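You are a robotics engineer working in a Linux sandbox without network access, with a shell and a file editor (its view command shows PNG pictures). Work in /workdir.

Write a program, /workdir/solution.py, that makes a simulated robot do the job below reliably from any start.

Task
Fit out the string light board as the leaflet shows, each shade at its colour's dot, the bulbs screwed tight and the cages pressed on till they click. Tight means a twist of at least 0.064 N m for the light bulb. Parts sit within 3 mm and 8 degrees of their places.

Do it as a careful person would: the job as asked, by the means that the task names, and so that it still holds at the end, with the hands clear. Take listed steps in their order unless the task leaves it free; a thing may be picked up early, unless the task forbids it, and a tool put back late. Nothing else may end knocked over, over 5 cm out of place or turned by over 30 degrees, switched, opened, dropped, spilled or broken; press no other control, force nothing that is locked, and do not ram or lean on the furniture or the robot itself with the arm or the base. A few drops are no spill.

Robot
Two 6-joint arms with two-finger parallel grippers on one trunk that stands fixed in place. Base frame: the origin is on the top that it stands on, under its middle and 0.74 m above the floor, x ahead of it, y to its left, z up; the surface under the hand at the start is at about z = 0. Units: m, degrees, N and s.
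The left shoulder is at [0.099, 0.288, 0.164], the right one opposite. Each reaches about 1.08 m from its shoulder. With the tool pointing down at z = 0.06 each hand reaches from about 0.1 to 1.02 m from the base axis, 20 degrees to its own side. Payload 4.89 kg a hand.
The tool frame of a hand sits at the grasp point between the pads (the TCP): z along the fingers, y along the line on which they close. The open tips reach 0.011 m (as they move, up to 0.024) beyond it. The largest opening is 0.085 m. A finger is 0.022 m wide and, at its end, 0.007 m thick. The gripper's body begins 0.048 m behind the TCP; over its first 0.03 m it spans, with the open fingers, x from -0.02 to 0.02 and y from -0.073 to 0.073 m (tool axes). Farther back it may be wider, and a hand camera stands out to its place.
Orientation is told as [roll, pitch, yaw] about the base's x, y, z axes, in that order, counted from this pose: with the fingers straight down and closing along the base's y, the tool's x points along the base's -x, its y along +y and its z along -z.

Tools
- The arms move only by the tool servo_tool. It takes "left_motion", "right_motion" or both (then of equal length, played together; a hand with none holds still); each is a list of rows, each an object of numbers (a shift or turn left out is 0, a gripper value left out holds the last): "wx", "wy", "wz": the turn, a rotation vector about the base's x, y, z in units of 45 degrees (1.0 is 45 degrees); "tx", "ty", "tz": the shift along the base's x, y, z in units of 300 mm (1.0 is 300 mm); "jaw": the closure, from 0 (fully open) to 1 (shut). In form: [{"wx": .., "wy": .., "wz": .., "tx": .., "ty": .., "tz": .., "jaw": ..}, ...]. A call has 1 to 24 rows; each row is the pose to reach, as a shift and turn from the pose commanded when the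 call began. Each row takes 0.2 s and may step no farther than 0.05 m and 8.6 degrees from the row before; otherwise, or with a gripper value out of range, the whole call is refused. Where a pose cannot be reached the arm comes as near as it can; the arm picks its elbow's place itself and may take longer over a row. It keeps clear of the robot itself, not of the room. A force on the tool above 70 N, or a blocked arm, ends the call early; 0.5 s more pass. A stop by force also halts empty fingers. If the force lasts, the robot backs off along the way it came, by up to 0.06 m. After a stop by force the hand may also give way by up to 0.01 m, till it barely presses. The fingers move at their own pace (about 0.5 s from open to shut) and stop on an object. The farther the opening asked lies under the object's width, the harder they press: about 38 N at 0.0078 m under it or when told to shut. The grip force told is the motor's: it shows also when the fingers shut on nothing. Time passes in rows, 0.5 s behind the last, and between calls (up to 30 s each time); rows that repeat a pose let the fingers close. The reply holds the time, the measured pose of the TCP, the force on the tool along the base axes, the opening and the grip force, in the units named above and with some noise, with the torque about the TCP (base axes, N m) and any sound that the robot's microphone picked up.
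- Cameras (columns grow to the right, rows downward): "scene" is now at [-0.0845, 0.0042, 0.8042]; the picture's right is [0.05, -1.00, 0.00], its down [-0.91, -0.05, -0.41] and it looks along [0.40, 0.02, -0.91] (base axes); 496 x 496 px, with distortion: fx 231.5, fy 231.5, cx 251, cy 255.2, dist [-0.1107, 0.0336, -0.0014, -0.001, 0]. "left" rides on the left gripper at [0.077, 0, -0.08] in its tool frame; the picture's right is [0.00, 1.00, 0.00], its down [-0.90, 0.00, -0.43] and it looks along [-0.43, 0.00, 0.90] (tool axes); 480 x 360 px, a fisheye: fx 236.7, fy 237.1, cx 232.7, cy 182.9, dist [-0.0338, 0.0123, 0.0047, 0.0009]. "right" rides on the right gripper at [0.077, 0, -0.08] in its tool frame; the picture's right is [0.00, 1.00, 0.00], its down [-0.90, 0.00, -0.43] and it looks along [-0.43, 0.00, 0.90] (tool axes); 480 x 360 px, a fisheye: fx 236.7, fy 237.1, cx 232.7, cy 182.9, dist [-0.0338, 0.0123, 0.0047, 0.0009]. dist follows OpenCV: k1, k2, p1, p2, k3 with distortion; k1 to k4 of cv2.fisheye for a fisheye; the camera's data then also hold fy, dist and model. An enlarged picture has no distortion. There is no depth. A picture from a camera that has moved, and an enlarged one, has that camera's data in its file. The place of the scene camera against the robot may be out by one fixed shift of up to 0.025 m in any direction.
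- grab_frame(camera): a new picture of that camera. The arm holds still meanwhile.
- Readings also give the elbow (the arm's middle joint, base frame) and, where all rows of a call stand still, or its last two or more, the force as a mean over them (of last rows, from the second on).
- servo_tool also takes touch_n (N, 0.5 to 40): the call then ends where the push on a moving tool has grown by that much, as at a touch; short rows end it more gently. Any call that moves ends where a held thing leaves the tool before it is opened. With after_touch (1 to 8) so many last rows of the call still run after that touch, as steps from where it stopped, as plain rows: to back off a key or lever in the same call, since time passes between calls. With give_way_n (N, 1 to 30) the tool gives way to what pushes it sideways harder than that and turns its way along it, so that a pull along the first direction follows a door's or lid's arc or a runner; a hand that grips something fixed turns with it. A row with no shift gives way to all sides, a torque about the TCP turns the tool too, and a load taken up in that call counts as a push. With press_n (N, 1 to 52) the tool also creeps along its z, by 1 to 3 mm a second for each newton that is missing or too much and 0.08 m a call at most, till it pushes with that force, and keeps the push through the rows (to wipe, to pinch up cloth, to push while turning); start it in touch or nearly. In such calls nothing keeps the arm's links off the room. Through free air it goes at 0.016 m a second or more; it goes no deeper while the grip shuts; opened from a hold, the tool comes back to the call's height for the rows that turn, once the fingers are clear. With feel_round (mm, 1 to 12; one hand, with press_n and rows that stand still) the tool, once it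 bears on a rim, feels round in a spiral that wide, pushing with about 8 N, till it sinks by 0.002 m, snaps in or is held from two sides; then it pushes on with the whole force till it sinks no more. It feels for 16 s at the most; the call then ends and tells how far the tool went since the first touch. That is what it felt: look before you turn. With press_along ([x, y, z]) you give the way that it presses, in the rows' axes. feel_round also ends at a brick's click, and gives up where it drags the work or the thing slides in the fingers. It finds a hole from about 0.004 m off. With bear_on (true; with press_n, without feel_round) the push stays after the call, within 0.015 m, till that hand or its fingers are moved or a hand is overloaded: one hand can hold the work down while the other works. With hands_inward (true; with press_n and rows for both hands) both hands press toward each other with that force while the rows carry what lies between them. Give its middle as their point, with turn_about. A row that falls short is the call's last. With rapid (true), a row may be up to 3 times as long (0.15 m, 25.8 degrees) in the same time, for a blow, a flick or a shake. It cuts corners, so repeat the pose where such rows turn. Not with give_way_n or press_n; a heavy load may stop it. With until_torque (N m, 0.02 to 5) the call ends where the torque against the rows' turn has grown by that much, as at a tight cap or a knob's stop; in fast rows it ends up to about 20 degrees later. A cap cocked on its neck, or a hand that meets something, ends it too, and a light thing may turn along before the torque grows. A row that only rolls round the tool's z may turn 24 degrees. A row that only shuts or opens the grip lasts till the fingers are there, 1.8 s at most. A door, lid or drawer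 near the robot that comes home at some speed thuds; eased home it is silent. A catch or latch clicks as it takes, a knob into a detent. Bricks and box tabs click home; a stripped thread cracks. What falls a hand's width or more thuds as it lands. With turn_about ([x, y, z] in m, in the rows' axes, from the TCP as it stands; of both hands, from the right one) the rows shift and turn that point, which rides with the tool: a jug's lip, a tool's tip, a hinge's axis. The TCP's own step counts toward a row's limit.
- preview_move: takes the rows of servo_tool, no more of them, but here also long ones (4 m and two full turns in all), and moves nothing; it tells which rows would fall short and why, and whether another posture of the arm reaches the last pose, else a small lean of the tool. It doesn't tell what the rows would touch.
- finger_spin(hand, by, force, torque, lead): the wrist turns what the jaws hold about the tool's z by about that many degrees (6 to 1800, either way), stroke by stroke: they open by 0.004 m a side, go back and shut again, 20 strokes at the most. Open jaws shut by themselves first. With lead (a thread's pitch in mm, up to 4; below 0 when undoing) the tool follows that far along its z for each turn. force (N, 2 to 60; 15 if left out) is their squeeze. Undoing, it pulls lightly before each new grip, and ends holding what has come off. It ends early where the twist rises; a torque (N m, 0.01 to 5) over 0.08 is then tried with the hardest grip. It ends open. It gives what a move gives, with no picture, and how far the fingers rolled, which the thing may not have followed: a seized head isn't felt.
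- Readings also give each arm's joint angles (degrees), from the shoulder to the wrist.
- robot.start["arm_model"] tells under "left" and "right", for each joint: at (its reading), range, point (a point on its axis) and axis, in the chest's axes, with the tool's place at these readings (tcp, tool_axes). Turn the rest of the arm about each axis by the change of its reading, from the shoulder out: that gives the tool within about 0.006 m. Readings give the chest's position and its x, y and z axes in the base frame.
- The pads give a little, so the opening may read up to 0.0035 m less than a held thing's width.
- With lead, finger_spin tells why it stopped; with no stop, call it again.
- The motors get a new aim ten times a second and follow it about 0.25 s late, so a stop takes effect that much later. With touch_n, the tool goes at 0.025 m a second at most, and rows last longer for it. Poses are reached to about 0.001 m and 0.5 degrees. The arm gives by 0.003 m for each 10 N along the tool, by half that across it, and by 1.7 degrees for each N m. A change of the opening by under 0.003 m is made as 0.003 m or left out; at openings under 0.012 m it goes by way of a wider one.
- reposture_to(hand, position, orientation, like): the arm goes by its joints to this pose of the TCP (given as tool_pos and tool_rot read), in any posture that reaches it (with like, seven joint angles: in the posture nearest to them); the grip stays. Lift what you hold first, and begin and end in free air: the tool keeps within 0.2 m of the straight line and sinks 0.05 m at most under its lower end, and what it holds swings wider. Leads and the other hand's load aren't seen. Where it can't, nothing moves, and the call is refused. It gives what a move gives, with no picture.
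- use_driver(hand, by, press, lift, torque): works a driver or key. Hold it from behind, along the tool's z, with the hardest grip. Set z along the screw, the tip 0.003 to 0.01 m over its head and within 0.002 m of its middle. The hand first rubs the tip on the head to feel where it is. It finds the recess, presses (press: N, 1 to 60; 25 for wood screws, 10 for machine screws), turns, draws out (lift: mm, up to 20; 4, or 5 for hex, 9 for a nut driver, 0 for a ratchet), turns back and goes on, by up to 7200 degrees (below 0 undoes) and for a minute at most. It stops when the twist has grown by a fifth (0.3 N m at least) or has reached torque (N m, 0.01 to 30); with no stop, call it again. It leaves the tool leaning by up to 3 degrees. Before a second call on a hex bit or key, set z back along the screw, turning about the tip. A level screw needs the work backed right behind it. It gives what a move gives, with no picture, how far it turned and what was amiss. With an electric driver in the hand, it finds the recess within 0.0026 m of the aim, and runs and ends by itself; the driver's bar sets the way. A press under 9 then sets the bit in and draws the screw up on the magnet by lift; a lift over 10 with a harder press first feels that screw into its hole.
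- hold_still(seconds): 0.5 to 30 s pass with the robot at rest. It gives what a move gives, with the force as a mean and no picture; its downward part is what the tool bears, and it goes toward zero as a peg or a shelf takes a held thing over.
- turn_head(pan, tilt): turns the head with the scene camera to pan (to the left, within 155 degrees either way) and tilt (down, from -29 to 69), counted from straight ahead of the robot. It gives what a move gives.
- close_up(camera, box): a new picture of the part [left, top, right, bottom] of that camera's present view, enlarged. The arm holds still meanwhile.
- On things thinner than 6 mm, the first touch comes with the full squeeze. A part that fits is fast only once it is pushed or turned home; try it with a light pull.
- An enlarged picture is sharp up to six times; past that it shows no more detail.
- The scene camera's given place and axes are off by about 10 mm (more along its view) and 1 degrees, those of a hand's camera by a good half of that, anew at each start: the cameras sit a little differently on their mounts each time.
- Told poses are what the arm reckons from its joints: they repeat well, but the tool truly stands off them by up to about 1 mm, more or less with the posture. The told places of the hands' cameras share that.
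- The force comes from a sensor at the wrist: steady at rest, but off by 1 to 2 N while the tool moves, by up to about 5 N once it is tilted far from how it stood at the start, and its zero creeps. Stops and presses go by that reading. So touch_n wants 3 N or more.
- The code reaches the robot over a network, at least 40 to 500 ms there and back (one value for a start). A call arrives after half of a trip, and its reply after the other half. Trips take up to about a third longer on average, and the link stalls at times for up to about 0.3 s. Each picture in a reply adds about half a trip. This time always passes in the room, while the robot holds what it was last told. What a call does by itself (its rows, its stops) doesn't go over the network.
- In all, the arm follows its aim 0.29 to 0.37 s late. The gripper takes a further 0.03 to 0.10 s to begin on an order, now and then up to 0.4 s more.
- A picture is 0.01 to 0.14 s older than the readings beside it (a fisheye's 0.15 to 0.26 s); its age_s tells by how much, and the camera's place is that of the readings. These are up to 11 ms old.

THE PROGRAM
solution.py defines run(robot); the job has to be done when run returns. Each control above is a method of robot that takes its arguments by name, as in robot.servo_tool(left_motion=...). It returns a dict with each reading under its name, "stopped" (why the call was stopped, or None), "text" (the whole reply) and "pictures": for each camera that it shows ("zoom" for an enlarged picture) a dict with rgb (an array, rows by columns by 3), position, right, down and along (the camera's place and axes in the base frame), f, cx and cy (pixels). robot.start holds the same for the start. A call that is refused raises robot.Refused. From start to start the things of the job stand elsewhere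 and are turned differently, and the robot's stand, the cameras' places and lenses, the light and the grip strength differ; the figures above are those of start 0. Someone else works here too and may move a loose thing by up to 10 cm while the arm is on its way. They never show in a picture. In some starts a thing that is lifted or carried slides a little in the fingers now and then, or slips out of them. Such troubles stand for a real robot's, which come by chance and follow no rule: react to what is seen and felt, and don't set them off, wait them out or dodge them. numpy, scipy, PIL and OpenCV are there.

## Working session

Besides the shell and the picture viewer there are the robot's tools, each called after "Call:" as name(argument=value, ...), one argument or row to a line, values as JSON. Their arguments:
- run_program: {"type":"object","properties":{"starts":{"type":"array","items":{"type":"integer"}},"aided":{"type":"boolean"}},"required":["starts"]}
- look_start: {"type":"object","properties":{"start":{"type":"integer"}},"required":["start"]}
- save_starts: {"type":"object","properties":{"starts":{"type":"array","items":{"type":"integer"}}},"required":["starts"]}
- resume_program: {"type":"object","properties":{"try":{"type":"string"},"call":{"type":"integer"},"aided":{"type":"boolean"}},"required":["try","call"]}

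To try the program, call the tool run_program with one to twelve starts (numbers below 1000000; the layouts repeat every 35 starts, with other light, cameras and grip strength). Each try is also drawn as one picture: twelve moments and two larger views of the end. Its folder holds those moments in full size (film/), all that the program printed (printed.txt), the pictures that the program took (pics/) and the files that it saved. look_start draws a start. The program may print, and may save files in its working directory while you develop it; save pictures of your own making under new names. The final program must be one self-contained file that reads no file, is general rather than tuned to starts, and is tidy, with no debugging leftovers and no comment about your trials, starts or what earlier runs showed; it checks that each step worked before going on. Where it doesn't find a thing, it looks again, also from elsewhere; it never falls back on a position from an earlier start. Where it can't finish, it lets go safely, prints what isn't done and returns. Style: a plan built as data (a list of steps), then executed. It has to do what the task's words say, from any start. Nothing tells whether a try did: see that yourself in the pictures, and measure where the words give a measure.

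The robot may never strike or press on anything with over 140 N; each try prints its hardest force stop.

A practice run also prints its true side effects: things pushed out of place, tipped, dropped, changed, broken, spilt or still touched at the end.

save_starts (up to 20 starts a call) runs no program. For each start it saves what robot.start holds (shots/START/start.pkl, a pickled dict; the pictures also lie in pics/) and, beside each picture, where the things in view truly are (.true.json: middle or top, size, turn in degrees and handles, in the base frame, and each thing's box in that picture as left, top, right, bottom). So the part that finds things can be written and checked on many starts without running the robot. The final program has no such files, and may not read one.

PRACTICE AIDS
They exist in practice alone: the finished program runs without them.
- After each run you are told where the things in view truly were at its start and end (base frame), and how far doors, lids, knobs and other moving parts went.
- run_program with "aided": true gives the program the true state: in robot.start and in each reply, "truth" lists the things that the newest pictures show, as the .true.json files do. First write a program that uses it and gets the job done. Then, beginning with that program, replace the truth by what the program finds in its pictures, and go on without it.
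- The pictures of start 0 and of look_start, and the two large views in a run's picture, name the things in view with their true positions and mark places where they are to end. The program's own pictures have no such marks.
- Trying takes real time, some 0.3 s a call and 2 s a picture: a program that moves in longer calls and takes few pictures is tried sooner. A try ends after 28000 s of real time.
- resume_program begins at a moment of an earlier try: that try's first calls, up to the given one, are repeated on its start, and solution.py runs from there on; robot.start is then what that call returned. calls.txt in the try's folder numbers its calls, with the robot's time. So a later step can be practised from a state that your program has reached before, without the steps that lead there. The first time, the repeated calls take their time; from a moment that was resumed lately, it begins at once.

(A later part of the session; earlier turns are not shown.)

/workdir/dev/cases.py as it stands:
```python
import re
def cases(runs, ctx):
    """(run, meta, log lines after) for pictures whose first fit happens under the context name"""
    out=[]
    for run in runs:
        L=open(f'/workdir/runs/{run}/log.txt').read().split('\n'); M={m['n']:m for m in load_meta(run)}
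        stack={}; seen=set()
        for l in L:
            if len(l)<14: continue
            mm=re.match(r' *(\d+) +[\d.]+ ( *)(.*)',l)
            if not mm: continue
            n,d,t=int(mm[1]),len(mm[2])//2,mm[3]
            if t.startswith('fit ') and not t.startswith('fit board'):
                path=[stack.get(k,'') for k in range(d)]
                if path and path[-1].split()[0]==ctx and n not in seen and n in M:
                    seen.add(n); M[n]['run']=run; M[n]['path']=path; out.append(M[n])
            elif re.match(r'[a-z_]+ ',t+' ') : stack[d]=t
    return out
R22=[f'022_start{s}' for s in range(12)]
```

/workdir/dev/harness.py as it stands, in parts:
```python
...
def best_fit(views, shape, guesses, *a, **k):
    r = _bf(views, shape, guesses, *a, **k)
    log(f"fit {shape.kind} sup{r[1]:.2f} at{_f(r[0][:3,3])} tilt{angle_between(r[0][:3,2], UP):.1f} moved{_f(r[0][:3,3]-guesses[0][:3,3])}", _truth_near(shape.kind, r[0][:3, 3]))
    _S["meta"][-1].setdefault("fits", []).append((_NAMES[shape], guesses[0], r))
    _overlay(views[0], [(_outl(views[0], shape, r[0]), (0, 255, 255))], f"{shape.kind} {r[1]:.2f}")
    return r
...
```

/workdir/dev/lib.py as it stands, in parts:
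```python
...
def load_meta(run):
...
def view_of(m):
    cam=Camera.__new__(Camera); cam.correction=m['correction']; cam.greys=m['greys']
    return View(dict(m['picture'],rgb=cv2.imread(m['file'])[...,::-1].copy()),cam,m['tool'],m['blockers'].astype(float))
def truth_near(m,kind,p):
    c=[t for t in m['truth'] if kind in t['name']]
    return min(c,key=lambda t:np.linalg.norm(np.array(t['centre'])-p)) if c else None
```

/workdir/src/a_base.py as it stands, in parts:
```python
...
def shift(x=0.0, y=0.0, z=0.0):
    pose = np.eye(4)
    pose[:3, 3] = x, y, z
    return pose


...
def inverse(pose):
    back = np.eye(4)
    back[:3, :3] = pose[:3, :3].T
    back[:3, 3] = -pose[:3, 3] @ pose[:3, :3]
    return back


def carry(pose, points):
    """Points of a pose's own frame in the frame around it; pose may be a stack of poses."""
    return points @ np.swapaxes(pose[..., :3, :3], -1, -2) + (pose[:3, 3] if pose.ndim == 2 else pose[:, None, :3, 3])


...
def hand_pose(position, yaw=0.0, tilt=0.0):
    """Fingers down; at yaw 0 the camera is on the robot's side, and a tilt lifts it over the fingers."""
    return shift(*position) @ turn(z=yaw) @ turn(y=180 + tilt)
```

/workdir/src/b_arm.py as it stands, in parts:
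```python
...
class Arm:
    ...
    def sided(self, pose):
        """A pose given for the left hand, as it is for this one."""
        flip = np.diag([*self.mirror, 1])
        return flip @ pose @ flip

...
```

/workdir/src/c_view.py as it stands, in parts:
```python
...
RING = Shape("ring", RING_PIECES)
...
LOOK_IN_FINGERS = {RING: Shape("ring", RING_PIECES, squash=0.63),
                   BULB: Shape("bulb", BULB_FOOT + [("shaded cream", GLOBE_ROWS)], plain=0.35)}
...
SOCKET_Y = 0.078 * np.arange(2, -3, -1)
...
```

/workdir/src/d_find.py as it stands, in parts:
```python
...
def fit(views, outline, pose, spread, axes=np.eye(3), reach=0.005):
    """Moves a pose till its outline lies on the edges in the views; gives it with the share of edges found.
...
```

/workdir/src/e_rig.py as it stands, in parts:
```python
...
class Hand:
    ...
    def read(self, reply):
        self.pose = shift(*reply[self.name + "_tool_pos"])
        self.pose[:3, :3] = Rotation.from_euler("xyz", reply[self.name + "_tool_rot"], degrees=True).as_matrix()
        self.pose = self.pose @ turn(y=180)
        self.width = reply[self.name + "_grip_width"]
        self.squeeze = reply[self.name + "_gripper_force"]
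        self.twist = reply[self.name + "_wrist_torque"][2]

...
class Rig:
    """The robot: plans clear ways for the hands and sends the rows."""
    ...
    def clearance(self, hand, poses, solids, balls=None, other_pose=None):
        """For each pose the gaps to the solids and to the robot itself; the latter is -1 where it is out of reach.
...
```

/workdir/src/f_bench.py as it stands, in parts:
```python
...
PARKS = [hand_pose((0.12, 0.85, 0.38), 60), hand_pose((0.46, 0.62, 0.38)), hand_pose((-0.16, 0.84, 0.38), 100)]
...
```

```bash
cd /workdir && cat >> dev/cases.py <<'E'
R25=[f'025_start{s}' for s in (12,13,14,15,16,17,18,19,35,37,41,44)]
E
cat > /tmp/t3.py <<'E'
exec(open('/workdir/dev/lib.py').read()); exec(open('/workdir/dev/cases.py').read())
rows=[]
for run in R25:
    M=load_meta(run)
    for i,m in enumerate(M):
        if not m.get('fits') or m['fits'][0][0]!='heldring': continue
        g=m['fits'][0][1]; B=m['board'][1][0]; k=np.abs(SOCKET_Y-carry(inverse(B),g[:3,3])[1]).argmin(); seat=(B@shift(0,SOCKET_Y[k],0.049))[:3,3]
        t=truth_near(m,'ring',g[:3,3])
        later=[truth_near(x,'ring',seat) for x in M[i+1:i+6]]; 
        first=later[0]; later=[x for x in later if x and abs(x['centre'][2]-0.049)<0.001 and np.hypot(*(np.array(x['centre'])-seat)[:2])<0.01]
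        if not later or np.linalg.norm(np.array(t['centre'])-g[:3,3])>0.015: continue
        true=np.array(t['centre'])-later[0]['centre']; v=view_of(m); S=LOOK_IN_FINGERS[RING]
        a=fit([v],S.outline,g,(0.002,0.002,0.0002,1.5,0.1,0.1),g[:3,:3])
        e0=(g[:3,3]-seat-true)*1e3; e1=(a[0][:3,3]-seat-true)*1e3
        rows.append(np.r_[e0,e1,a[1],first.get('tilt',0),first['centre'][2]*1e3])
        print(run[9:],m['hand'][0],k,'prior',e0.round(1),'xfree',e1[:2].round(1),'%.2f'%a[1],'then',first.get('tilt'),first['centre'][2])
R=np.array(rows); print(R.mean(0).round(2),R.std(0).round(2))
E
python3 /tmp/t3.py
```

```text
12 l 0 prior [-1.7 -1.5 -0.2] xfree [-1.6 -1.3] 0.81 then 0 0.049
12 l 1 prior [ 0.3 -0.2  0.6] xfree [ 0.2 -0. ] 0.97 then 0 0.049
12 l 2 prior [ 0.5 -1.6 -0.2] xfree [ 0.2 -1.7] 0.69 then 32 0.058
12 l 4 prior [-0.1 -1.  -0.4] xfree [-0.2 -1.3] 0.71 then 31 0.057
13 l 0 prior [-0.9 -0.4 -0.2] xfree [-0.5 -0.1] 0.97 then 0 0.049
13 l 1 prior [-0.5 -1.2  0.1] xfree [-0.5 -1.5] 0.59 then 34 0.058
13 l 2 prior [ 3.   0.5 -0.1] xfree [2.4 0.4] 0.76 then 33 0.058
13 l 3 prior [-0.5 -1.9  0.3] xfree [-0.6 -1.6] 0.92 then 0 0.049
13 l 4 prior [-0.1  0.3 -0.1] xfree [-1.2  1. ] 0.74 then 0 0.049
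14 r 0 prior [-0.5 -2.2  0.5] xfree [-0.3 -1.3] 0.78 then 36 0.058
14 r 1 prior [-0.7 -2.3  3.3] xfree [-2.2 -0.7] 0.96 then 34 0.058
14 l 2 prior [ 0.5 -0.1 -0.4] xfree [-0.  -0.1] 0.73 then 0 0.049
14 l 3 prior [ 0.1 -1.8  0.2] xfree [ 0.3 -1.1] 0.93 then 0 0.049
15 l 0 prior [-1.  -0.6 -0.6] xfree [-0.2 -0.9] 0.63 then 29 0.058
15 l 1 prior [ 0.6 -1.1 -0.5] xfree [ 0.4 -1.4] 0.64 then 26 0.058
15 l 2 prior [-0.1 -1.2 -0.4] xfree [ 0.5 -1.2] 0.73 then 0 0.049
15 l 3 prior [0.6 0.9 0.2] xfree [0.6 0.5] 0.72 then 0 0.049
15 r 4 prior [ 0.6 -1.6 -0.2] xfree [ 1.4 -0.9] 0.82 then 37 0.058
16 l 0 prior [ 0.1 -1.9 -0.2] xfree [ 0.4 -1.3] 0.99 then 0 0.049
16 l 1 prior [-0.5 -1.7 -0.4] xfree [-0.2 -1.5] 0.63 then 0 0.049
16 l 2 prior [-0.5 -2.2  0.1] xfree [-0.3 -2.1] 0.70 then 29 0.057
16 l 3 prior [ 0.6 -1.4 -0.4] xfree [ 0.7 -1.5] 0.67 then 15 0.057
16 l 4 prior [ 0.2 -0.4 -0.7] xfree [0.  0.4] 0.98 then 31 0.057
17 l 0 prior [ 0.7  0.6 -0.3] xfree [0.4 0.4] 0.99 then 34 0.058
17 l 1 prior [-0.  -1.3  0.4] xfree [-0.1 -1.7] 0.96 then 0 0.049
17 r 2 prior [2.1 2.  0.2] xfree [0.7 1.4] 0.77 then 37 0.058
17 r 3 prior [-0.1  1.7 -0.4] xfree [-0.8  0.5] 0.98 then 36 0.058
17 r 4 prior [-0.5  3.6  0.2] xfree [-1.1  2.6] 0.89 then 32 0.058
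18 r 0 prior [-0.   2.  -0.2] xfree [-0.6  2. ] 0.96 then 0 0.049
18 r 1 prior [-0.3 -1.2 -0.4] xfree [-0.6 -1.2] 0.87 then 0 0.049
18 r 2 prior [-0.2 -2.1  0.2] xfree [-0.1 -2.1] 0.73 then 25 0.058
18 r 3 prior [-2.2  0.5 -0.4] xfree [-0.4  0.5] 0.56 then 35 0.058
18 r 4 prior [ 4.2 -0.2 -0.8] xfree [ 1.8 -0. ] 0.85 then 36 0.058
19 l 0 prior [1.6 0.  0.2] xfree [1.3 0.5] 0.94 then 31 0.058
19 l 1 prior [0.1 0.4 0.6] xfree [-0.1  0.9] 0.97 then 31 0.057
19 l 2 prior [-0.1 -1.6 -0.2] xfree [-0.5 -1. ] 0.98 then 29 0.058
19 l 3 prior [ 0.5 -1.9  0.4] xfree [ 0.2 -1.5] 0.91 then 0 0.049
19 l 4 prior [ 0.5 -1.3  0. ] xfree [ 0.4 -0.7] 0.96 then 33 0.058
35 l 0 prior [ 2.1 -1.3  0.7] xfree [ 0.9 -0.5] 0.98 then 31 0.058
35 r 1 prior [1.7 2.  0.1] xfree [0.5 1.3] 0.71 then 36 0.058
35 r 2 prior [1.  1.7 0.2] xfree [0.9 1. ] 0.79 then 35 0.058
35 r 4 prior [ 3.4  1.1 -0. ] xfree [0.3 0.6] 0.81 then 39 0.058
37 l 0 prior [-0.3  0.6 -0.4] xfree [0.2 0.5] 0.99 then 0 0.049
37 l 1 prior [ 0.5 -0.6  0.1] xfree [ 1.1 -0.5] 0.92 then 0 0.049
37 l 2 prior [-1.   0.7  0.3] xfree [0.3 0.4] 0.64 then 32 0.058
37 l 3 prior [ 0.1 -1.  -0.1] xfree [ 0.6 -0.8] 0.92 then 0 0.049
37 l 4 prior [0.9 1.2 0.4] xfree [0.1 0.5] 0.82 then 28 0.059
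41 l 0 prior [-0.4 -1.2  0.2] xfree [-0.2 -0.6] 0.93 then 0 0.049
41 l 1 prior [-0.5 -1.9 -0.5] xfree [-0.5 -1. ] 0.92 then 0 0.049
41 l 2 prior [ 0.4 -2.1  0.1] xfree [ 0.2 -1.4] 0.95 then 32 0.058
41 l 3 prior [ 0.1 -1.9  0.2] xfree [-0.  -1.1] 0.97 then 35 0.058
41 l 4 prior [-0.2 -1.2 -0.2] xfree [ 0.4 -0.3] 0.96 then 33 0.058
44 l 0 prior [-0.5 -1.5 -0.2] xfree [-0.4 -0.3] 0.96 then 35 0.058
44 l 1 prior [-1.2 -1.8  0.3] xfree [-0.3 -1.1] 0.75 then 35 0.058
44 l 2 prior [-0.8 -1.3 -0.1] xfree [-0.4 -0.2] 0.80 then 36 0.058
44 l 3 prior [ 0.3 -1.6  0. ] xfree [ 0.3 -0.9] 0.98 then 29 0.057
44 l 4 prior [-0.4 -2.4 -0.6] xfree [-0.1 -1.5] 0.94 then 32 0.058
[ 0.2  -0.63  0.    0.06 -0.43  0.01  0.84 20.95 54.75] [ 1.12  1.36  0.56  0.75  1.04  0.56  0.13 15.78  4.24]
```

```bash
cd /workdir && cat > /tmp/t4.py <<'E'
exec(open('/workdir/dev/lib.py').read()); exec(open('/workdir/dev/cases.py').read())
from collections import defaultdict
out=defaultdict(list)
H={'ring':(0.049,),'shade':(0.062,),'bulb':(0.080,),'cage':(0.095,0.096)}
for run in R25+R22:
    M=load_meta(run); C={m['n'] for m in cases([run],'sight_load')}
    for i,m in enumerate(M):
        if m['n'] not in C or 'board' not in m: continue
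        nm=m['fits'][0][0]; S=BYNAME[nm]; S=LOOK_IN_FINGERS.get(S,S); kind=S.kind
        g=m['fits'][0][1]; B=m['board'][1][0]; k=np.abs(SOCKET_Y-carry(inverse(B),g[:3,3])[1]).argmin(); seat=(B@shift(0,SOCKET_Y[k],0))[:3,3]
        T=[t for t in m['truth'] if kind in t['name'] and not (kind=='bulb' and 'cage' in t['name']) and np.linalg.norm(np.array(t['centre'])-g[:3,3])<0.015]
        if kind=='ring': ref=[t for x in M[i+1:i+5] for t in x['truth'] if 'ring' in t['name'] and abs(t['centre'][2]-0.049)<0.001 and np.hypot(*(np.array(t['centre'])-seat)[:2])<0.01][:1]
        else: ref=[t for t in m['truth'] if t['centre'][2]<0.085 and np.hypot(*(np.array(t['centre'])-seat)[:2])<0.006 and t not in T and 'board' not in t['name']]
        if not T or not ref: continue
        true=np.array(T[0]['centre'])-np.mean([t['centre'] for t in ref],0)*(1,1,0); v=view_of(m); sd=1 if m['hand']=='left' else -1
        row=[(g[:3,3]-seat-true)*1e3*(1,sd,1)]
        for sp in ((0.0002,0.002,0.003),(0.002,0.002,0.0002),(0.001,0.002,0.001),(0.002,0.002,0.003)):
            G=[shift(z=-s)@g for s in np.arange(0,0.45*S.half_length+0.002,0.003)]
            a=best_fit([v],S,G,(*sp,1.5,0.1,0.1),g[:3,:3]); row.append((a[0][:3,3]-seat-true)*1e3*(1,sd,1))
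        out[kind].append(row)
for k,R in out.items():
    R=np.array(R); print(k,len(R))
    for j,n in enumerate(('prior','zfree','xfree','both1','both2')): print('  ',n,'mean',R[:,j].mean(0).round(1),'std',R[:,j].std(0).round(2),'max',np.abs(R[:,j]).max(0).round(1))
E
python3 /tmp/t4.py
```

```text
ring 80
   prior mean [ 0.2 -0.7  0. ] std [1.14 1.24 0.65] max [4.2 3.6 3.3]
   zfree mean [ 0.2 -0.5  0. ] std [1.14 1.01 1.05] max [4.1 2.7 4. ]
   xfree mean [ 0.1 -0.5 -0. ] std [0.77 1.02 0.73] max [2.4 2.6 3.3]
   both1 mean [ 0.1 -0.4  0.1] std [0.91 1.02 0.72] max [3.1 2.6 3.3]
   both2 mean [-0.3 -0.4  0.6] std [0.83 0.99 0.73] max [2.3 2.6 2.5]
shade 84
   prior mean [ 0.3  0.  -0.2] std [0.96 1.47 0.33] max [3.2 3.6 1. ]
   zfree mean [ 0.3  0.1 -0.1] std [0.95 0.92 0.85] max [3.2 2.2 3.1]
   xfree mean [ 0.2  0.1 -0.2] std [0.7  0.91 0.49] max [2.5 2.2 3.4]
   both1 mean [ 0.2  0.1 -0. ] std [0.79 0.9  0.6 ] max [2.9 2.2 2.9]
   both2 mean [0.1 0.1 0.2] std [0.76 0.9  0.58] max [2.7 2.2 2.3]
bulb 49
   prior mean [ 0.  -0.3  0.1] std [0.8  1.15 1.41] max [1.6 2.8 9.3]
   zfree mean [ 0.  -0.  -0.5] std [0.8  0.78 0.68] max [1.5 2.6 1.4]
   xfree mean [-0.3 -0.  -0.1] std [0.55 0.78 0.49] max [1.4 2.7 1.7]
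   both1 mean [-0.1 -0.  -0.3] std [0.6  0.79 0.6 ] max [1.3 2.7 3.2]
   both2 mean [-0.2 -0.  -0.3] std [0.57 0.8  0.55] max [1.3 2.7 2.4]
cage 23
   prior mean [0.1 0.5 0.7] std [0.97 1.11 1.23] max [2.  2.1 2.8]
   zfree mean [0.1 0.1 0.5] std [0.94 0.57 1.08] max [2.  1.2 2.6]
   xfree mean [0.3 0.1 0.6] std [0.63 0.55 1.23] max [1.2 1.2 2.7]
   both1 mean [0.4 0.1 0.4] std [0.49 0.55 0.64] max [1.  1.2 1.5]
   both2 mean [0.6 0.1 0. ] std [0.47 0.55 0.46] max [1.5 1.2 1. ]
```

```bash
cd /workdir && cat > /tmp/t5.py <<'E'
exec(open('/workdir/dev/lib.py').read()); exec(open('/workdir/dev/cases.py').read())
for run in R25:
    D={'left':[],'right':[]}
    for m in cases([run],'sight_load'):
        nm,g,(p,s)=m['fits'][-1]; 
        D[m['hand']].append(f"{nm.replace('held','')[0] if nm in ('heldring','heldbulb','cage') else 's'}{'' if 'board' in m else '*'}{(inverse(m['tool'])@p)[1,3]*1e3:+.1f}")
    for h in D: print(run[9:],h[0],' '.join(D[h]))
E
python3 /tmp/t5.py; for r in runs/025_start*; do echo -n "${r##*start}:$(grep -c FEEL $r/log.txt) "; done
```

```text
12 l r+0.3 r+0.2 r-0.2 r-0.3 s+0.6 s+0.8 b+0.9 c+0.7 c*+0.6 c+0.9
12 r s+0.1 s+1.2 s+1.1 b+0.8 b+1.0 b+0.6 b*-0.7 c+0.8 c+0.9 c*+0.5
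13 l r+0.3 r-0.2 r-0.1 r+0.3 r+0.2 s-0.1 s+0.4 s+0.0 s+0.1 s+0.0 b+0.3 c+0.2 c*+0.1 c-0.2 c*+0.7 c+0.5
13 r b-0.2 b+1.4 b+1.4 b+1.5 c+1.2 c*+0.7 c+1.1 c*+1.1
14 l r-0.1 r+0.6 r-0.0 s+0.8 b+0.6 b+0.8 c+0.8 c*+0.2 c*+0.3
14 r r+1.0 r+1.5 s+1.7 s+1.7 s+1.6 b+2.0 b+1.6 c+1.5 c*+0.4 c+1.6 c+1.4
15 l r-0.1 r-0.3 r+0.2 r-0.1 s+0.4 s+0.4 s+0.4 b+0.9 b+0.7 b+0.5 b*+0.6 b+0.9 c+0.1 c*+0.3 c+0.4 c+0.4 c*-0.0
15 r r+0.8 s+1.5 s+1.0 b+0.8 b*+0.4 c+1.0 c*+0.8 c*+1.1 c+1.1
16 l r+0.6 r+0.3 r+0.2 r+0.0 r+0.8 s+0.7 s+0.7 s+0.7 s+0.6 s+0.6 b+1.1 b+0.8 b+1.1 b+0.7 b*-0.2 c+0.8 c*+0.8 c+0.6 c*+0.1 c+0.5
16 r b+0.6 c+0.1 c*+0.8 c+0.1 c*-0.4
17 l r-0.2 r-0.4 s-0.8 s-0.1 s-0.5 s-0.4 b-0.4
17 r r-0.4 r-1.1 r-0.9 s-1.3 b-1.4 b-1.2
18 l s+0.5 s+0.4 b+0.8 b+0.7 b+0.4 b+0.7 b*+0.2 c+0.5 c*-0.1 c*-0.8 c*+0.4 c-0.0
18 r r-0.1 r+0.0 r+0.0 r-0.0 r+0.1 s+0.3 s+0.3 s+0.0 b-0.0 c*+1.1 c-0.1 c+0.6 c-0.1 c*-0.4
19 l r+0.4 r+0.5 r+0.5 r+0.3 r+0.6 s+0.3 s+0.4 s+0.4 s+0.6 s+0.3 b+1.0 c+0.6 c+0.5 c+0.4 c*-0.1
19 r b-1.2 b-0.9 b-0.7 c*+0.1 c-1.0
35 l r+0.7 s+0.2 s+0.9 b+0.9 b+0.8 b+0.8 b+0.7 b+0.7 c+0.7 c*-0.7 c+0.3 c*-0.1 c+0.6
35 r r-0.6 r-0.6 r+0.0 r-0.4 s-1.1 s-1.1 s-0.9 s-0.9 s-0.8 c-0.7 c*+1.7 c-0.8 c*+1.6
37 l r-0.2 r+0.0 r+0.1 r+0.1 r-0.9 s-0.0 b-0.7 c-0.7 c*-0.4 c+0.2
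37 r s+0.8 s+1.3 s+1.1 s+0.2 b+1.5 b+1.1 b+1.3 b+1.2 b*+1.3 c+1.0 c+1.2 c*-0.0 c+1.2 c*-0.0
41 l r+0.6 r+0.9 r+0.7 r+0.7 r+1.0 s+0.8 s+0.7 b+0.7 b*+0.5 b+1.0 c+0.7 c*+0.6 c*+0.7 c+1.0 c*+0.5
41 r s+0.4 s+0.1 s+0.4 b+0.6 b+0.4 b+0.5 b*-0.5 c*+2.2 c+0.3 c+0.2 c*+1.0 c+0.2
44 l r+1.3 r+0.9 r+1.2 r+0.7 r+1.0 s+1.3 s+1.2 s+1.2 s+1.1 b-0.3 c+1.4 c*+0.1 c+1.3 c*+0.5
44 r s+1.3 b+0.2 b+0.4 b+0.1 b+0.2 b*-0.7 c+0.3 c*+2.1 c+0.0 c*-1.1 c+0.5
12:1 13:3 14:5 15:3 16:3 17:2 18:0 19:2 35:4 37:7 41:2 44:3 
```

```bash
cd /workdir && cat > /tmp/t6.py <<'E'
exec(open('/workdir/dev/lib.py').read()); exec(open('/workdir/dev/cases.py').read())
from collections import defaultdict
out=defaultdict(list)
for run in R25+R22+['020_start2','020_start7','016_start2']:
    for m in cases([run],'sits'):
        nm,g,(p,s)=m['fits'][0]; S=BYNAME[nm]; kind=S.kind
        T=[t for t in m['truth'] if kind in t['name'] and not (kind=='bulb' and 'cage' in t['name']) and np.hypot(*(np.array(t['centre'])-g[:3,3])[:2])<0.02]
        v=view_of(m); a,sup=fit([v],S.outline,g,(0.0015,0.0015,0.003,1,1,1))
        d=(a[:3,3]-g[:3,3])*1e3
        st='?' if not T else 'ok' if abs(T[0]['centre'][2]-g[2,3])<0.0035 and T[0].get('tilt',0)<9 else 'bad'
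        out[kind,st].append((sup,d[2],np.hypot(*d[:2]),s,run[2:3]+run[9:],m['n'],T[0].get('tilt') if T else None))
for k in sorted(out):
    R=sorted(out[k]); A=np.array([r[:4] for r in R]); print(k,len(R),'sup',np.percentile(A[:,0],[0,10,50,90,100]).round(2),'dz',np.percentile(A[:,1],[0,50,100]).round(1),'dxy',A[:,2].max().round(1))
    show=R[:4] if k[1]=='ok' else R[-4:] if k[1]=='bad' else R[:7]
    print('    ',[(round(float(r[0]),2),round(float(r[1]),1),round(float(r[2]),1),r[4],r[5],r[6]) for r in show])
E
python3 /tmp/t6.py
```

```text
('bulb', '?') 74 sup [0.   0.04 1.   1.   1.  ] dz [-1.6 -0.1  0.8] dxy 0.7
     [(0.0, 0.3, 0.3, '22', 229, None), (0.0, 0.6, 0.4, '22', 250, None), (0.0, 0.6, 0.5, '23', 227, None), (0.0, 0.6, 0.5, '22', 245, None), (0.03, 0.6, 0.5, '02', 923, None), (0.03, 0.8, 0.4, '25', 208, None), (0.03, 0.4, 0.4, '25', 178, None)]
('bulb', 'ok') 90 sup [0.95 1.   1.   1.   1.  ] dz [-1.7 -0.4  0.7] dxy 0.6
     [(0.95, 0.2, 0.4, '541', 317, 0), (0.95, -1.4, 0.4, '541', 275, 0), (0.98, -1.1, 0.4, '515', 288, 0), (0.99, -1.1, 0.5, '535', 397, 0)]
('cage', '?') 42 sup [0.   0.53 0.58 0.64 0.67] dz [-0.8  0.   0.5] dxy 1.9
     [(0.0, 0.0, 0.0, '23', 327, None), (0.51, -0.4, 1.3, '535', 766, None), (0.52, 0.1, 0.2, '515', 691, None), (0.53, 0.1, 0.9, '535', 704, None), (0.53, -0.2, 0.7, '537', 715, None), (0.54, 0.5, 1.6, '537', 652, None), (0.54, 0.3, 1.2, '541', 731, None)]
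('cage', 'ok') 23 sup [0.51 0.53 0.6  0.65 0.67] dz [-0.5 -0.1  0.7] dxy 1.8
     [(0.51, -0.0, 0.5, '516', 686, 0), (0.51, 0.7, 1.8, '537', 683, 0), (0.53, -0.4, 1.1, '544', 703, 0), (0.54, -0.2, 0.3, '516', 620, 0)]
('ring', '?') 3 sup [0.03 0.03 0.03 0.05 0.05] dz [-0.1 -0.  -0. ] dxy 0.1
     [(0.03, -0.0, 0.1, '07', 190, None), (0.03, -0.1, 0.1, '514', 74, None), (0.05, -0.0, 0.1, '07', 100, None)]
('ring', 'bad') 96 sup [0.04 0.17 0.39 0.67 0.71] dz [-0.5  1.4  3.6] dxy 2.0
     [(0.69, 3.0, 1.1, '02', 194, 13), (0.69, 3.1, 1.0, '02', 228, 12), (0.7, 3.0, 1.1, '02', 216, 12), (0.71, 3.0, 1.1, '02', 206, 13)]
('ring', 'ok') 97 sup [0.49 0.77 0.81 0.84 0.86] dz [-0.9  0.2  0.6] dxy 1.4
     [(0.49, -0.7, 0.2, '62', 163, 0), (0.49, -0.9, 0.1, '62', 143, 0), (0.5, -0.9, 0.3, '62', 173, 0), (0.52, -0.9, 0.1, '62', 140, 0)]
('shade', '?') 3 sup [0. 0. 0. 0. 0.] dz [-0. -0.  0.] dxy 0.0
     [(0.0, 0.0, 0.0, '535', 279, None), (0.0, -0.0, 0.0, '26', 207, None), (0.0, -0.0, 0.0, '26', 191, None)]
('shade', 'ok') 86 sup [0.85 0.9  0.94 0.96 0.98] dz [-0.7  0.   0.8] dxy 1.4
     [(0.85, -0.1, 1.3, '516', 186, 0), (0.86, -0.2, 0.9, '513', 182, 0), (0.87, 0.4, 0.6, '537', 175, 0), (0.87, -0.3, 0.6, '518', 231, 0)]
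```

```bash
cd /workdir && cat > /tmp/t7.py <<'E'
exec(open('/workdir/dev/lib.py').read())
class R: start=pickle.load(open('/workdir/shots/0/start.pkl','rb'))
rig=Rig(R); L,Rr=rig.hands; L.opening=0.002
for park in PARKS[:2]:
  Rr.aim=Rr.arm.sided(park)
  for x in (0.30,0.39):
    row=[]
    for y in (-0.2,-0.15,-0.1,-0.05,0,0.1,0.2,0.26):
        worst=1
        for high in range(-180,180,15):
            facing=1 if abs(high)<90 else -1; yaw=(high+90)%180-90
            p=hand_pose((x,y,0.063),yaw,25*facing)@shift(0.011*facing,0,-0.024)
            worst=min(worst,rig.clearance(L,np.stack([p,p@shift(z=-0.03)]),[])[1].min())
        row.append(round(worst*1e3))
    print(x,row)
E
python3 /tmp/t7.py
```

```text
0.3 [-5, 39, 60, 46, 33, 9, -10, -1000]
0.39 [43, 82, 73, 60, 48, 26, 8, 0]
0.3 [-51, -17, 21, 46, 33, 9, -10, -1000]
0.39 [23, 50, 73, 60, 48, 26, 8, 0]
```

```bash
cd /workdir && wc -l src/* && cat src/a_base.py src/b_arm.py
```

```text
  104 src/a_base.py
  147 src/b_arm.py
  263 src/c_view.py
  283 src/d_find.py
  217 src/e_rig.py
  255 src/f_bench.py
  461 src/g_job.py
 1730 total
"""Fits out the string light board: rings, shades, bulbs and cages, in the leaflet's order.

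Everything is found with the two hand cameras, which are first calibrated on the board's dots.
Each part is looked at before it is taken, once more in the fingers over its socket, and again
when it has been let go. A part that lies on its side is passed to the other hand, which takes it
from its top. Poses are 4 x 4 matrices in the base frame; lengths are in metres.
"""
import re
from collections import namedtuple
from contextlib import suppress
from dataclasses import dataclass

import cv2
import numpy as np
from scipy.optimize import least_squares
from scipy.spatial.transform import Rotation

COLOURS = ("red", "yellow", "green", "blue", "pink")
UP = np.array([0.0, 0.0, 1.0])


class Setback(Exception):
    """A move or a step did not work out; the step may be tried again."""


# ---------------------------------------------------------------- poses

def unit(v):
    v = np.asarray(v, float)
    return v / np.maximum(np.linalg.norm(v, axis=-1, keepdims=True), 1e-12)


def dot(a, b):
    return np.sum(a * b, axis=-1)


def heading(degrees):
    return np.array([np.cos(np.radians(degrees)), np.sin(np.radians(degrees)), 0.0])


def angle_between(a, b):
    return np.degrees(np.arccos(np.clip(dot(unit(a), unit(b)), -1, 1)))


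def shift(x=0.0, y=0.0, z=0.0):
    pose = np.eye(4)
    pose[:3, 3] = x, y, z
    return pose


def turn(x=0.0, y=0.0, z=0.0):
    """The rotation whose rotation vector is given in degrees."""
    pose = np.eye(4)
    pose[:3, :3] = cv2.Rodrigues(np.radians([x, y, z]))[0]
    return pose


def frame(origin, z, x=None):
    """The pose with this origin and z axis whose x axis is nearest to x."""
    z = unit(z)
    if x is None:
        x = np.eye(3)[0 if abs(z[0]) < 0.9 else 1]
    x = unit(x - dot(x, z) * z)
    pose = np.eye(4)
    pose[:3] = np.column_stack([x, np.cross(z, x), z, origin])
    return pose


def inverse(pose):
    back = np.eye(4)
    back[:3, :3] = pose[:3, :3].T
    back[:3, 3] = -pose[:3, 3] @ pose[:3, :3]
    return back


def carry(pose, points):
    """Points of a pose's own frame in the frame around it; pose may be a stack of poses."""
    return points @ np.swapaxes(pose[..., :3, :3], -1, -2) + (pose[:3, 3] if pose.ndim == 2 else pose[:, None, :3, 3])


def turn_between(a, b):
    """The rotation vector, in degrees and base axes, that leads from pose a to pose b."""
    return np.degrees(Rotation.from_matrix(b[..., :3, :3] @ np.swapaxes(a[..., :3, :3], -1, -2)).as_rotvec())


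def blend(a, b, share):
    pose = turn(*turn_between(a, b) * share) @ a
    pose[:3, 3] = a[:3, 3] + share * (b[:3, 3] - a[:3, 3])
    return pose


def near(a, b, metres, degrees):
    return np.linalg.norm(a[:3, 3] - b[:3, 3]) < metres and np.linalg.norm(turn_between(a, b)) < degrees


def raised(pose, height):
    return shift(z=max(0.0, height - pose[2, 3])) @ pose


def hand_pose(position, yaw=0.0, tilt=0.0):
    """Fingers down; at yaw 0 the camera is on the robot's side, and a tilt lifts it over the fingers."""
    return shift(*position) @ turn(z=yaw) @ turn(y=180 + tilt)


# ---------------------------------------------------------------- the robot's body and its surroundings

Solid = namedtuple("Solid", "pose half radius")    # a box of half sizes, grown sideways by a radius

JOINT_LOW = np.array([-160, -88, 8, -58, 25, -168])
JOINT_HIGH = np.array([160, 105, 163, 265, 155, 168])
TIGHTEST_ELBOW = 156
ARM_FEET = [Solid(shift(0.06, y, 0.1), (0, 0, 0.1), 0.085) for y in (0.42, -0.42)]
HEAD_POST = [
    Solid(shift(0, 0, 0.04), (0, 0, 0.04), 0.046),
    Solid(shift(0.01, 0, 0.09), (0.064, 0.028, 0.012), 0),
    Solid(frame((-0.06, 0, 0.45), (-0.19, 0, 1)), (0, 0, 0.36), 0.022),
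]


def distances(points, solids):
    """How far each point is from the nearest of the solids; below zero inside one."""
    nearest = np.full(points.shape[:-1], 1.0)
    for pose, half, radius in solids:
        over = np.abs((points - pose[:3, 3]) @ pose[:3, :3]) - half
        x, y, z = over[..., 0], over[..., 1], over[..., 2]
        side = np.hypot(np.maximum(x, 0), np.maximum(y, 0)) + np.minimum(np.maximum(x, y), 0) - radius
        gap = np.hypot(np.maximum(side, 0), np.maximum(z, 0)) + np.minimum(np.maximum(side, z), 0)
        nearest = np.minimum(nearest, gap)
    return nearest


def gap_to(balls, solids):
    """For each set of balls (rows of x, y, z, radius), the smallest gap to any of the solids."""
    return (distances(balls[..., :3], solids) - balls[..., 3]).min(axis=-1)


def gap_between(balls, others):
    """For each set of balls, the smallest gap to any of the other balls."""
    a, b = balls[..., :3], others[..., :3]
    apart = np.sqrt(np.abs(dot(a, a)[..., :, None] + dot(b, b)[..., None, :] - 2 * a @ np.swapaxes(b, -1, -2)))
    return (apart - balls[..., :, None, 3] - others[..., None, :, 3]).min(axis=(-1, -2))


def moved_balls(poses, balls):
    centres = carry(poses, balls[:, :3])
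    return np.concatenate([centres, np.broadcast_to(balls[:, 3:], centres.shape[:-1] + (1,))], axis=-1)


def tip_reach(opening):
    """How far the finger tips stand beyond the TCP at an opening."""
    return float(np.interp(opening, (0, 0.017, 0.033, 0.043, 0.051, 0.058, 0.068, 0.085),
                           (0.024, 0.0241, 0.0232, 0.0221, 0.0208, 0.0193, 0.0166, 0.011)))


def finger_balls(opening):
    tip, inner = tip_reach(opening), opening / 2
    one = [(x, inner + 0.0038, tip - back, 0.0038) for x in (-0.0075, 0, 0.0075) for back in (0.0038, 0.012)]
    one += [(x, inner + 0.006, tip - back, 0.006) for x in (-0.0055, 0.0055) for back in (0.022, 0.033)]
    one += [(x, inner + out, tip - back, 0.010) for x in (-0.009, 0.009) for out, back in ((0.01, 0.047), (0.022, 0.052))]
    one += [(0, (inner + 0.076) / 2, (tip - 0.137) / 2, 0.017), (0, 0.054, -0.085, 0.019)]
    return np.array([(x, side * y, z, r) for side in (-1, 1) for x, y, z, r in one])


PALM_BALLS = np.array(
    [(0, y, -0.069, 0.021) for y in (-0.022, 0, 0.022)]
    + [(0, 0, z, 0.041) for z in (-0.115, -0.145, -0.175, -0.205)]
    + [(0.079, 0, -0.095, 0.026), (0.05, 0, -0.11, 0.022)])


def gripper_balls(opening):
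    return np.concatenate([finger_balls(opening), PALM_BALLS])


class Arm:
    """One arm's kinematics, worked out as for the left one and mirrored for the right."""

    LINKS = ((0, 1, 3, 0.075), (1, 2, 3, 0.06), (2, 3, 10, 0.052), (3, 4, 3, 0.058),
             (4, 5, 10, 0.041), (5, 6, 3, 0.043), (6, 7, 3, 0.043))
    NEAR_BASE = 16    # so many of the balls make up the foot, the shoulder and the upper arm

    def __init__(self, side):
        self.side = side
        self.mirror = np.array([1.0, side, 1.0])
        self.base = np.array([0.06, 0.42, 0.164])

    def wrist(self, position, z):
        """The wrist's centre, the arm plane's axes and the fifth joint's axis, all mirrored to the left."""
        centre = position - 0.242 * z
        out = centre - self.base
        span = np.maximum(np.hypot(out[..., 0], out[..., 1]), 1e-6)
        bearing = np.arctan2(out[..., 1], out[..., 0]) + np.arcsin(np.minimum(0.134 / span, 1))
        ahead = np.stack([np.cos(bearing), np.sin(bearing), 0 * bearing], axis=-1)
        across = np.cross(UP, ahead)
        return centre, span, bearing, ahead, across, unit(np.cross(z, across))

    def posture(self, poses):
        """For tool poses: the six joint angles, whether the arm can take them, and the arm's balls."""
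        x, z, position = (poses[:, :3, k] * self.mirror for k in (0, 2, 3))
        centre, span, bearing, ahead, across, axis = self.wrist(position, z)
        crook = centre - 0.1 * axis
        reach, rise = dot(crook - self.base, ahead), crook[:, 2] - self.base[2]
        bend = np.arccos(np.clip((reach ** 2 + rise ** 2 - 0.425 ** 2 - 0.392 ** 2) / (2 * 0.425 * 0.392), -1, 1))
        lean = np.arctan2(reach, rise) - np.arctan2(0.392 * np.sin(bend), 0.425 + 0.392 * np.cos(bend))
        pitch = np.arctan2(-axis[:, 2], dot(axis, ahead))
        joints = np.degrees(np.column_stack([
            -bearing, lean, bend, lean + bend - pitch, np.arccos(np.clip(-dot(z, across), -1, 1)),
            np.arctan2(dot(x, np.cross(z, axis)), -dot(x, axis))]))
        able = ((joints > JOINT_LOW) & (joints < JOINT_HIGH)).all(axis=1) & (span > 0.16) & (reach > 0.03)
        shoulder = self.base - 0.138 * across
        elbow = shoulder + 0.425 * (np.sin(lean)[:, None] * ahead + np.cos(lean)[:, None] * UP)
        ends = [self.base * (1, 1, 0) + 0 * ahead, self.base + 0 * ahead, shoulder, elbow, elbow + 0.131 * across,
                crook + 0.127 * across, crook, centre]
        balls = [np.column_stack([(ends[a] + (ends[b] - ends[a]) * k / count) * self.mirror, np.full(len(poses), radius)])
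                 for a, b, count, radius in self.LINKS for k in range(1, count + 1)]
        return joints, able, np.stack(balls, axis=1)

    def roll(self, pose):
        return self.posture(pose[None])[0][0, 5]

    def clockwise_room(self, pose):
        """How many degrees the wrist can still turn a screw in."""
        return JOINT_HIGH[5] - 4 + self.side * self.roll(pose)

    def sided(self, pose):
        """A pose given for the left hand, as it is for this one."""
        flip = np.diag([*self.mirror, 1])
        return flip @ pose @ flip

    def leg(self, start, goal, swing=False):
        """Close-set poses from start to goal, straight or swinging round the arm's base."""
        rolls = np.radians([self.roll(start), self.roll(goal)])
        a, b = start[:3, 3] * self.mirror, goal[:3, 3] * self.mirror
        count = 2 + int(max(np.linalg.norm(b - a) / 0.006, angle_between(start[:3, 2], goal[:3, 2]) / 2,
                            np.degrees(abs(rolls[1] - rolls[0])) / 3))
        share = np.linspace(0, 1, count)[:, None]
        position = a + share * (b - a)
        if swing:
            first, last = (complex(*(p - self.base)[:2]) for p in (a, b))
            around = (abs(first) + share * (abs(last) - abs(first))) * np.exp(
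                1j * (np.angle(first) + share * (np.angle(last) - np.angle(first))))
            position[:, :2] = self.base[:2] + np.column_stack([around.real, around.imag])
        z = unit(start[:3, 2] + share * (goal[:3, 2] - start[:3, 2])) * self.mirror
        axis = self.wrist(position, z)[-1]
        roll = rolls[0] + share * (rolls[1] - rolls[0])
        x = -np.cos(roll) * axis + np.sin(roll) * np.cross(z, axis)
        x, z, position = x * self.mirror, z * self.mirror, position * self.mirror
        poses = np.tile(np.eye(4), (count, 1, 1))
        poses[:, :3] = np.stack([x, np.cross(z, x), z, position], axis=-1)
        return poses
```

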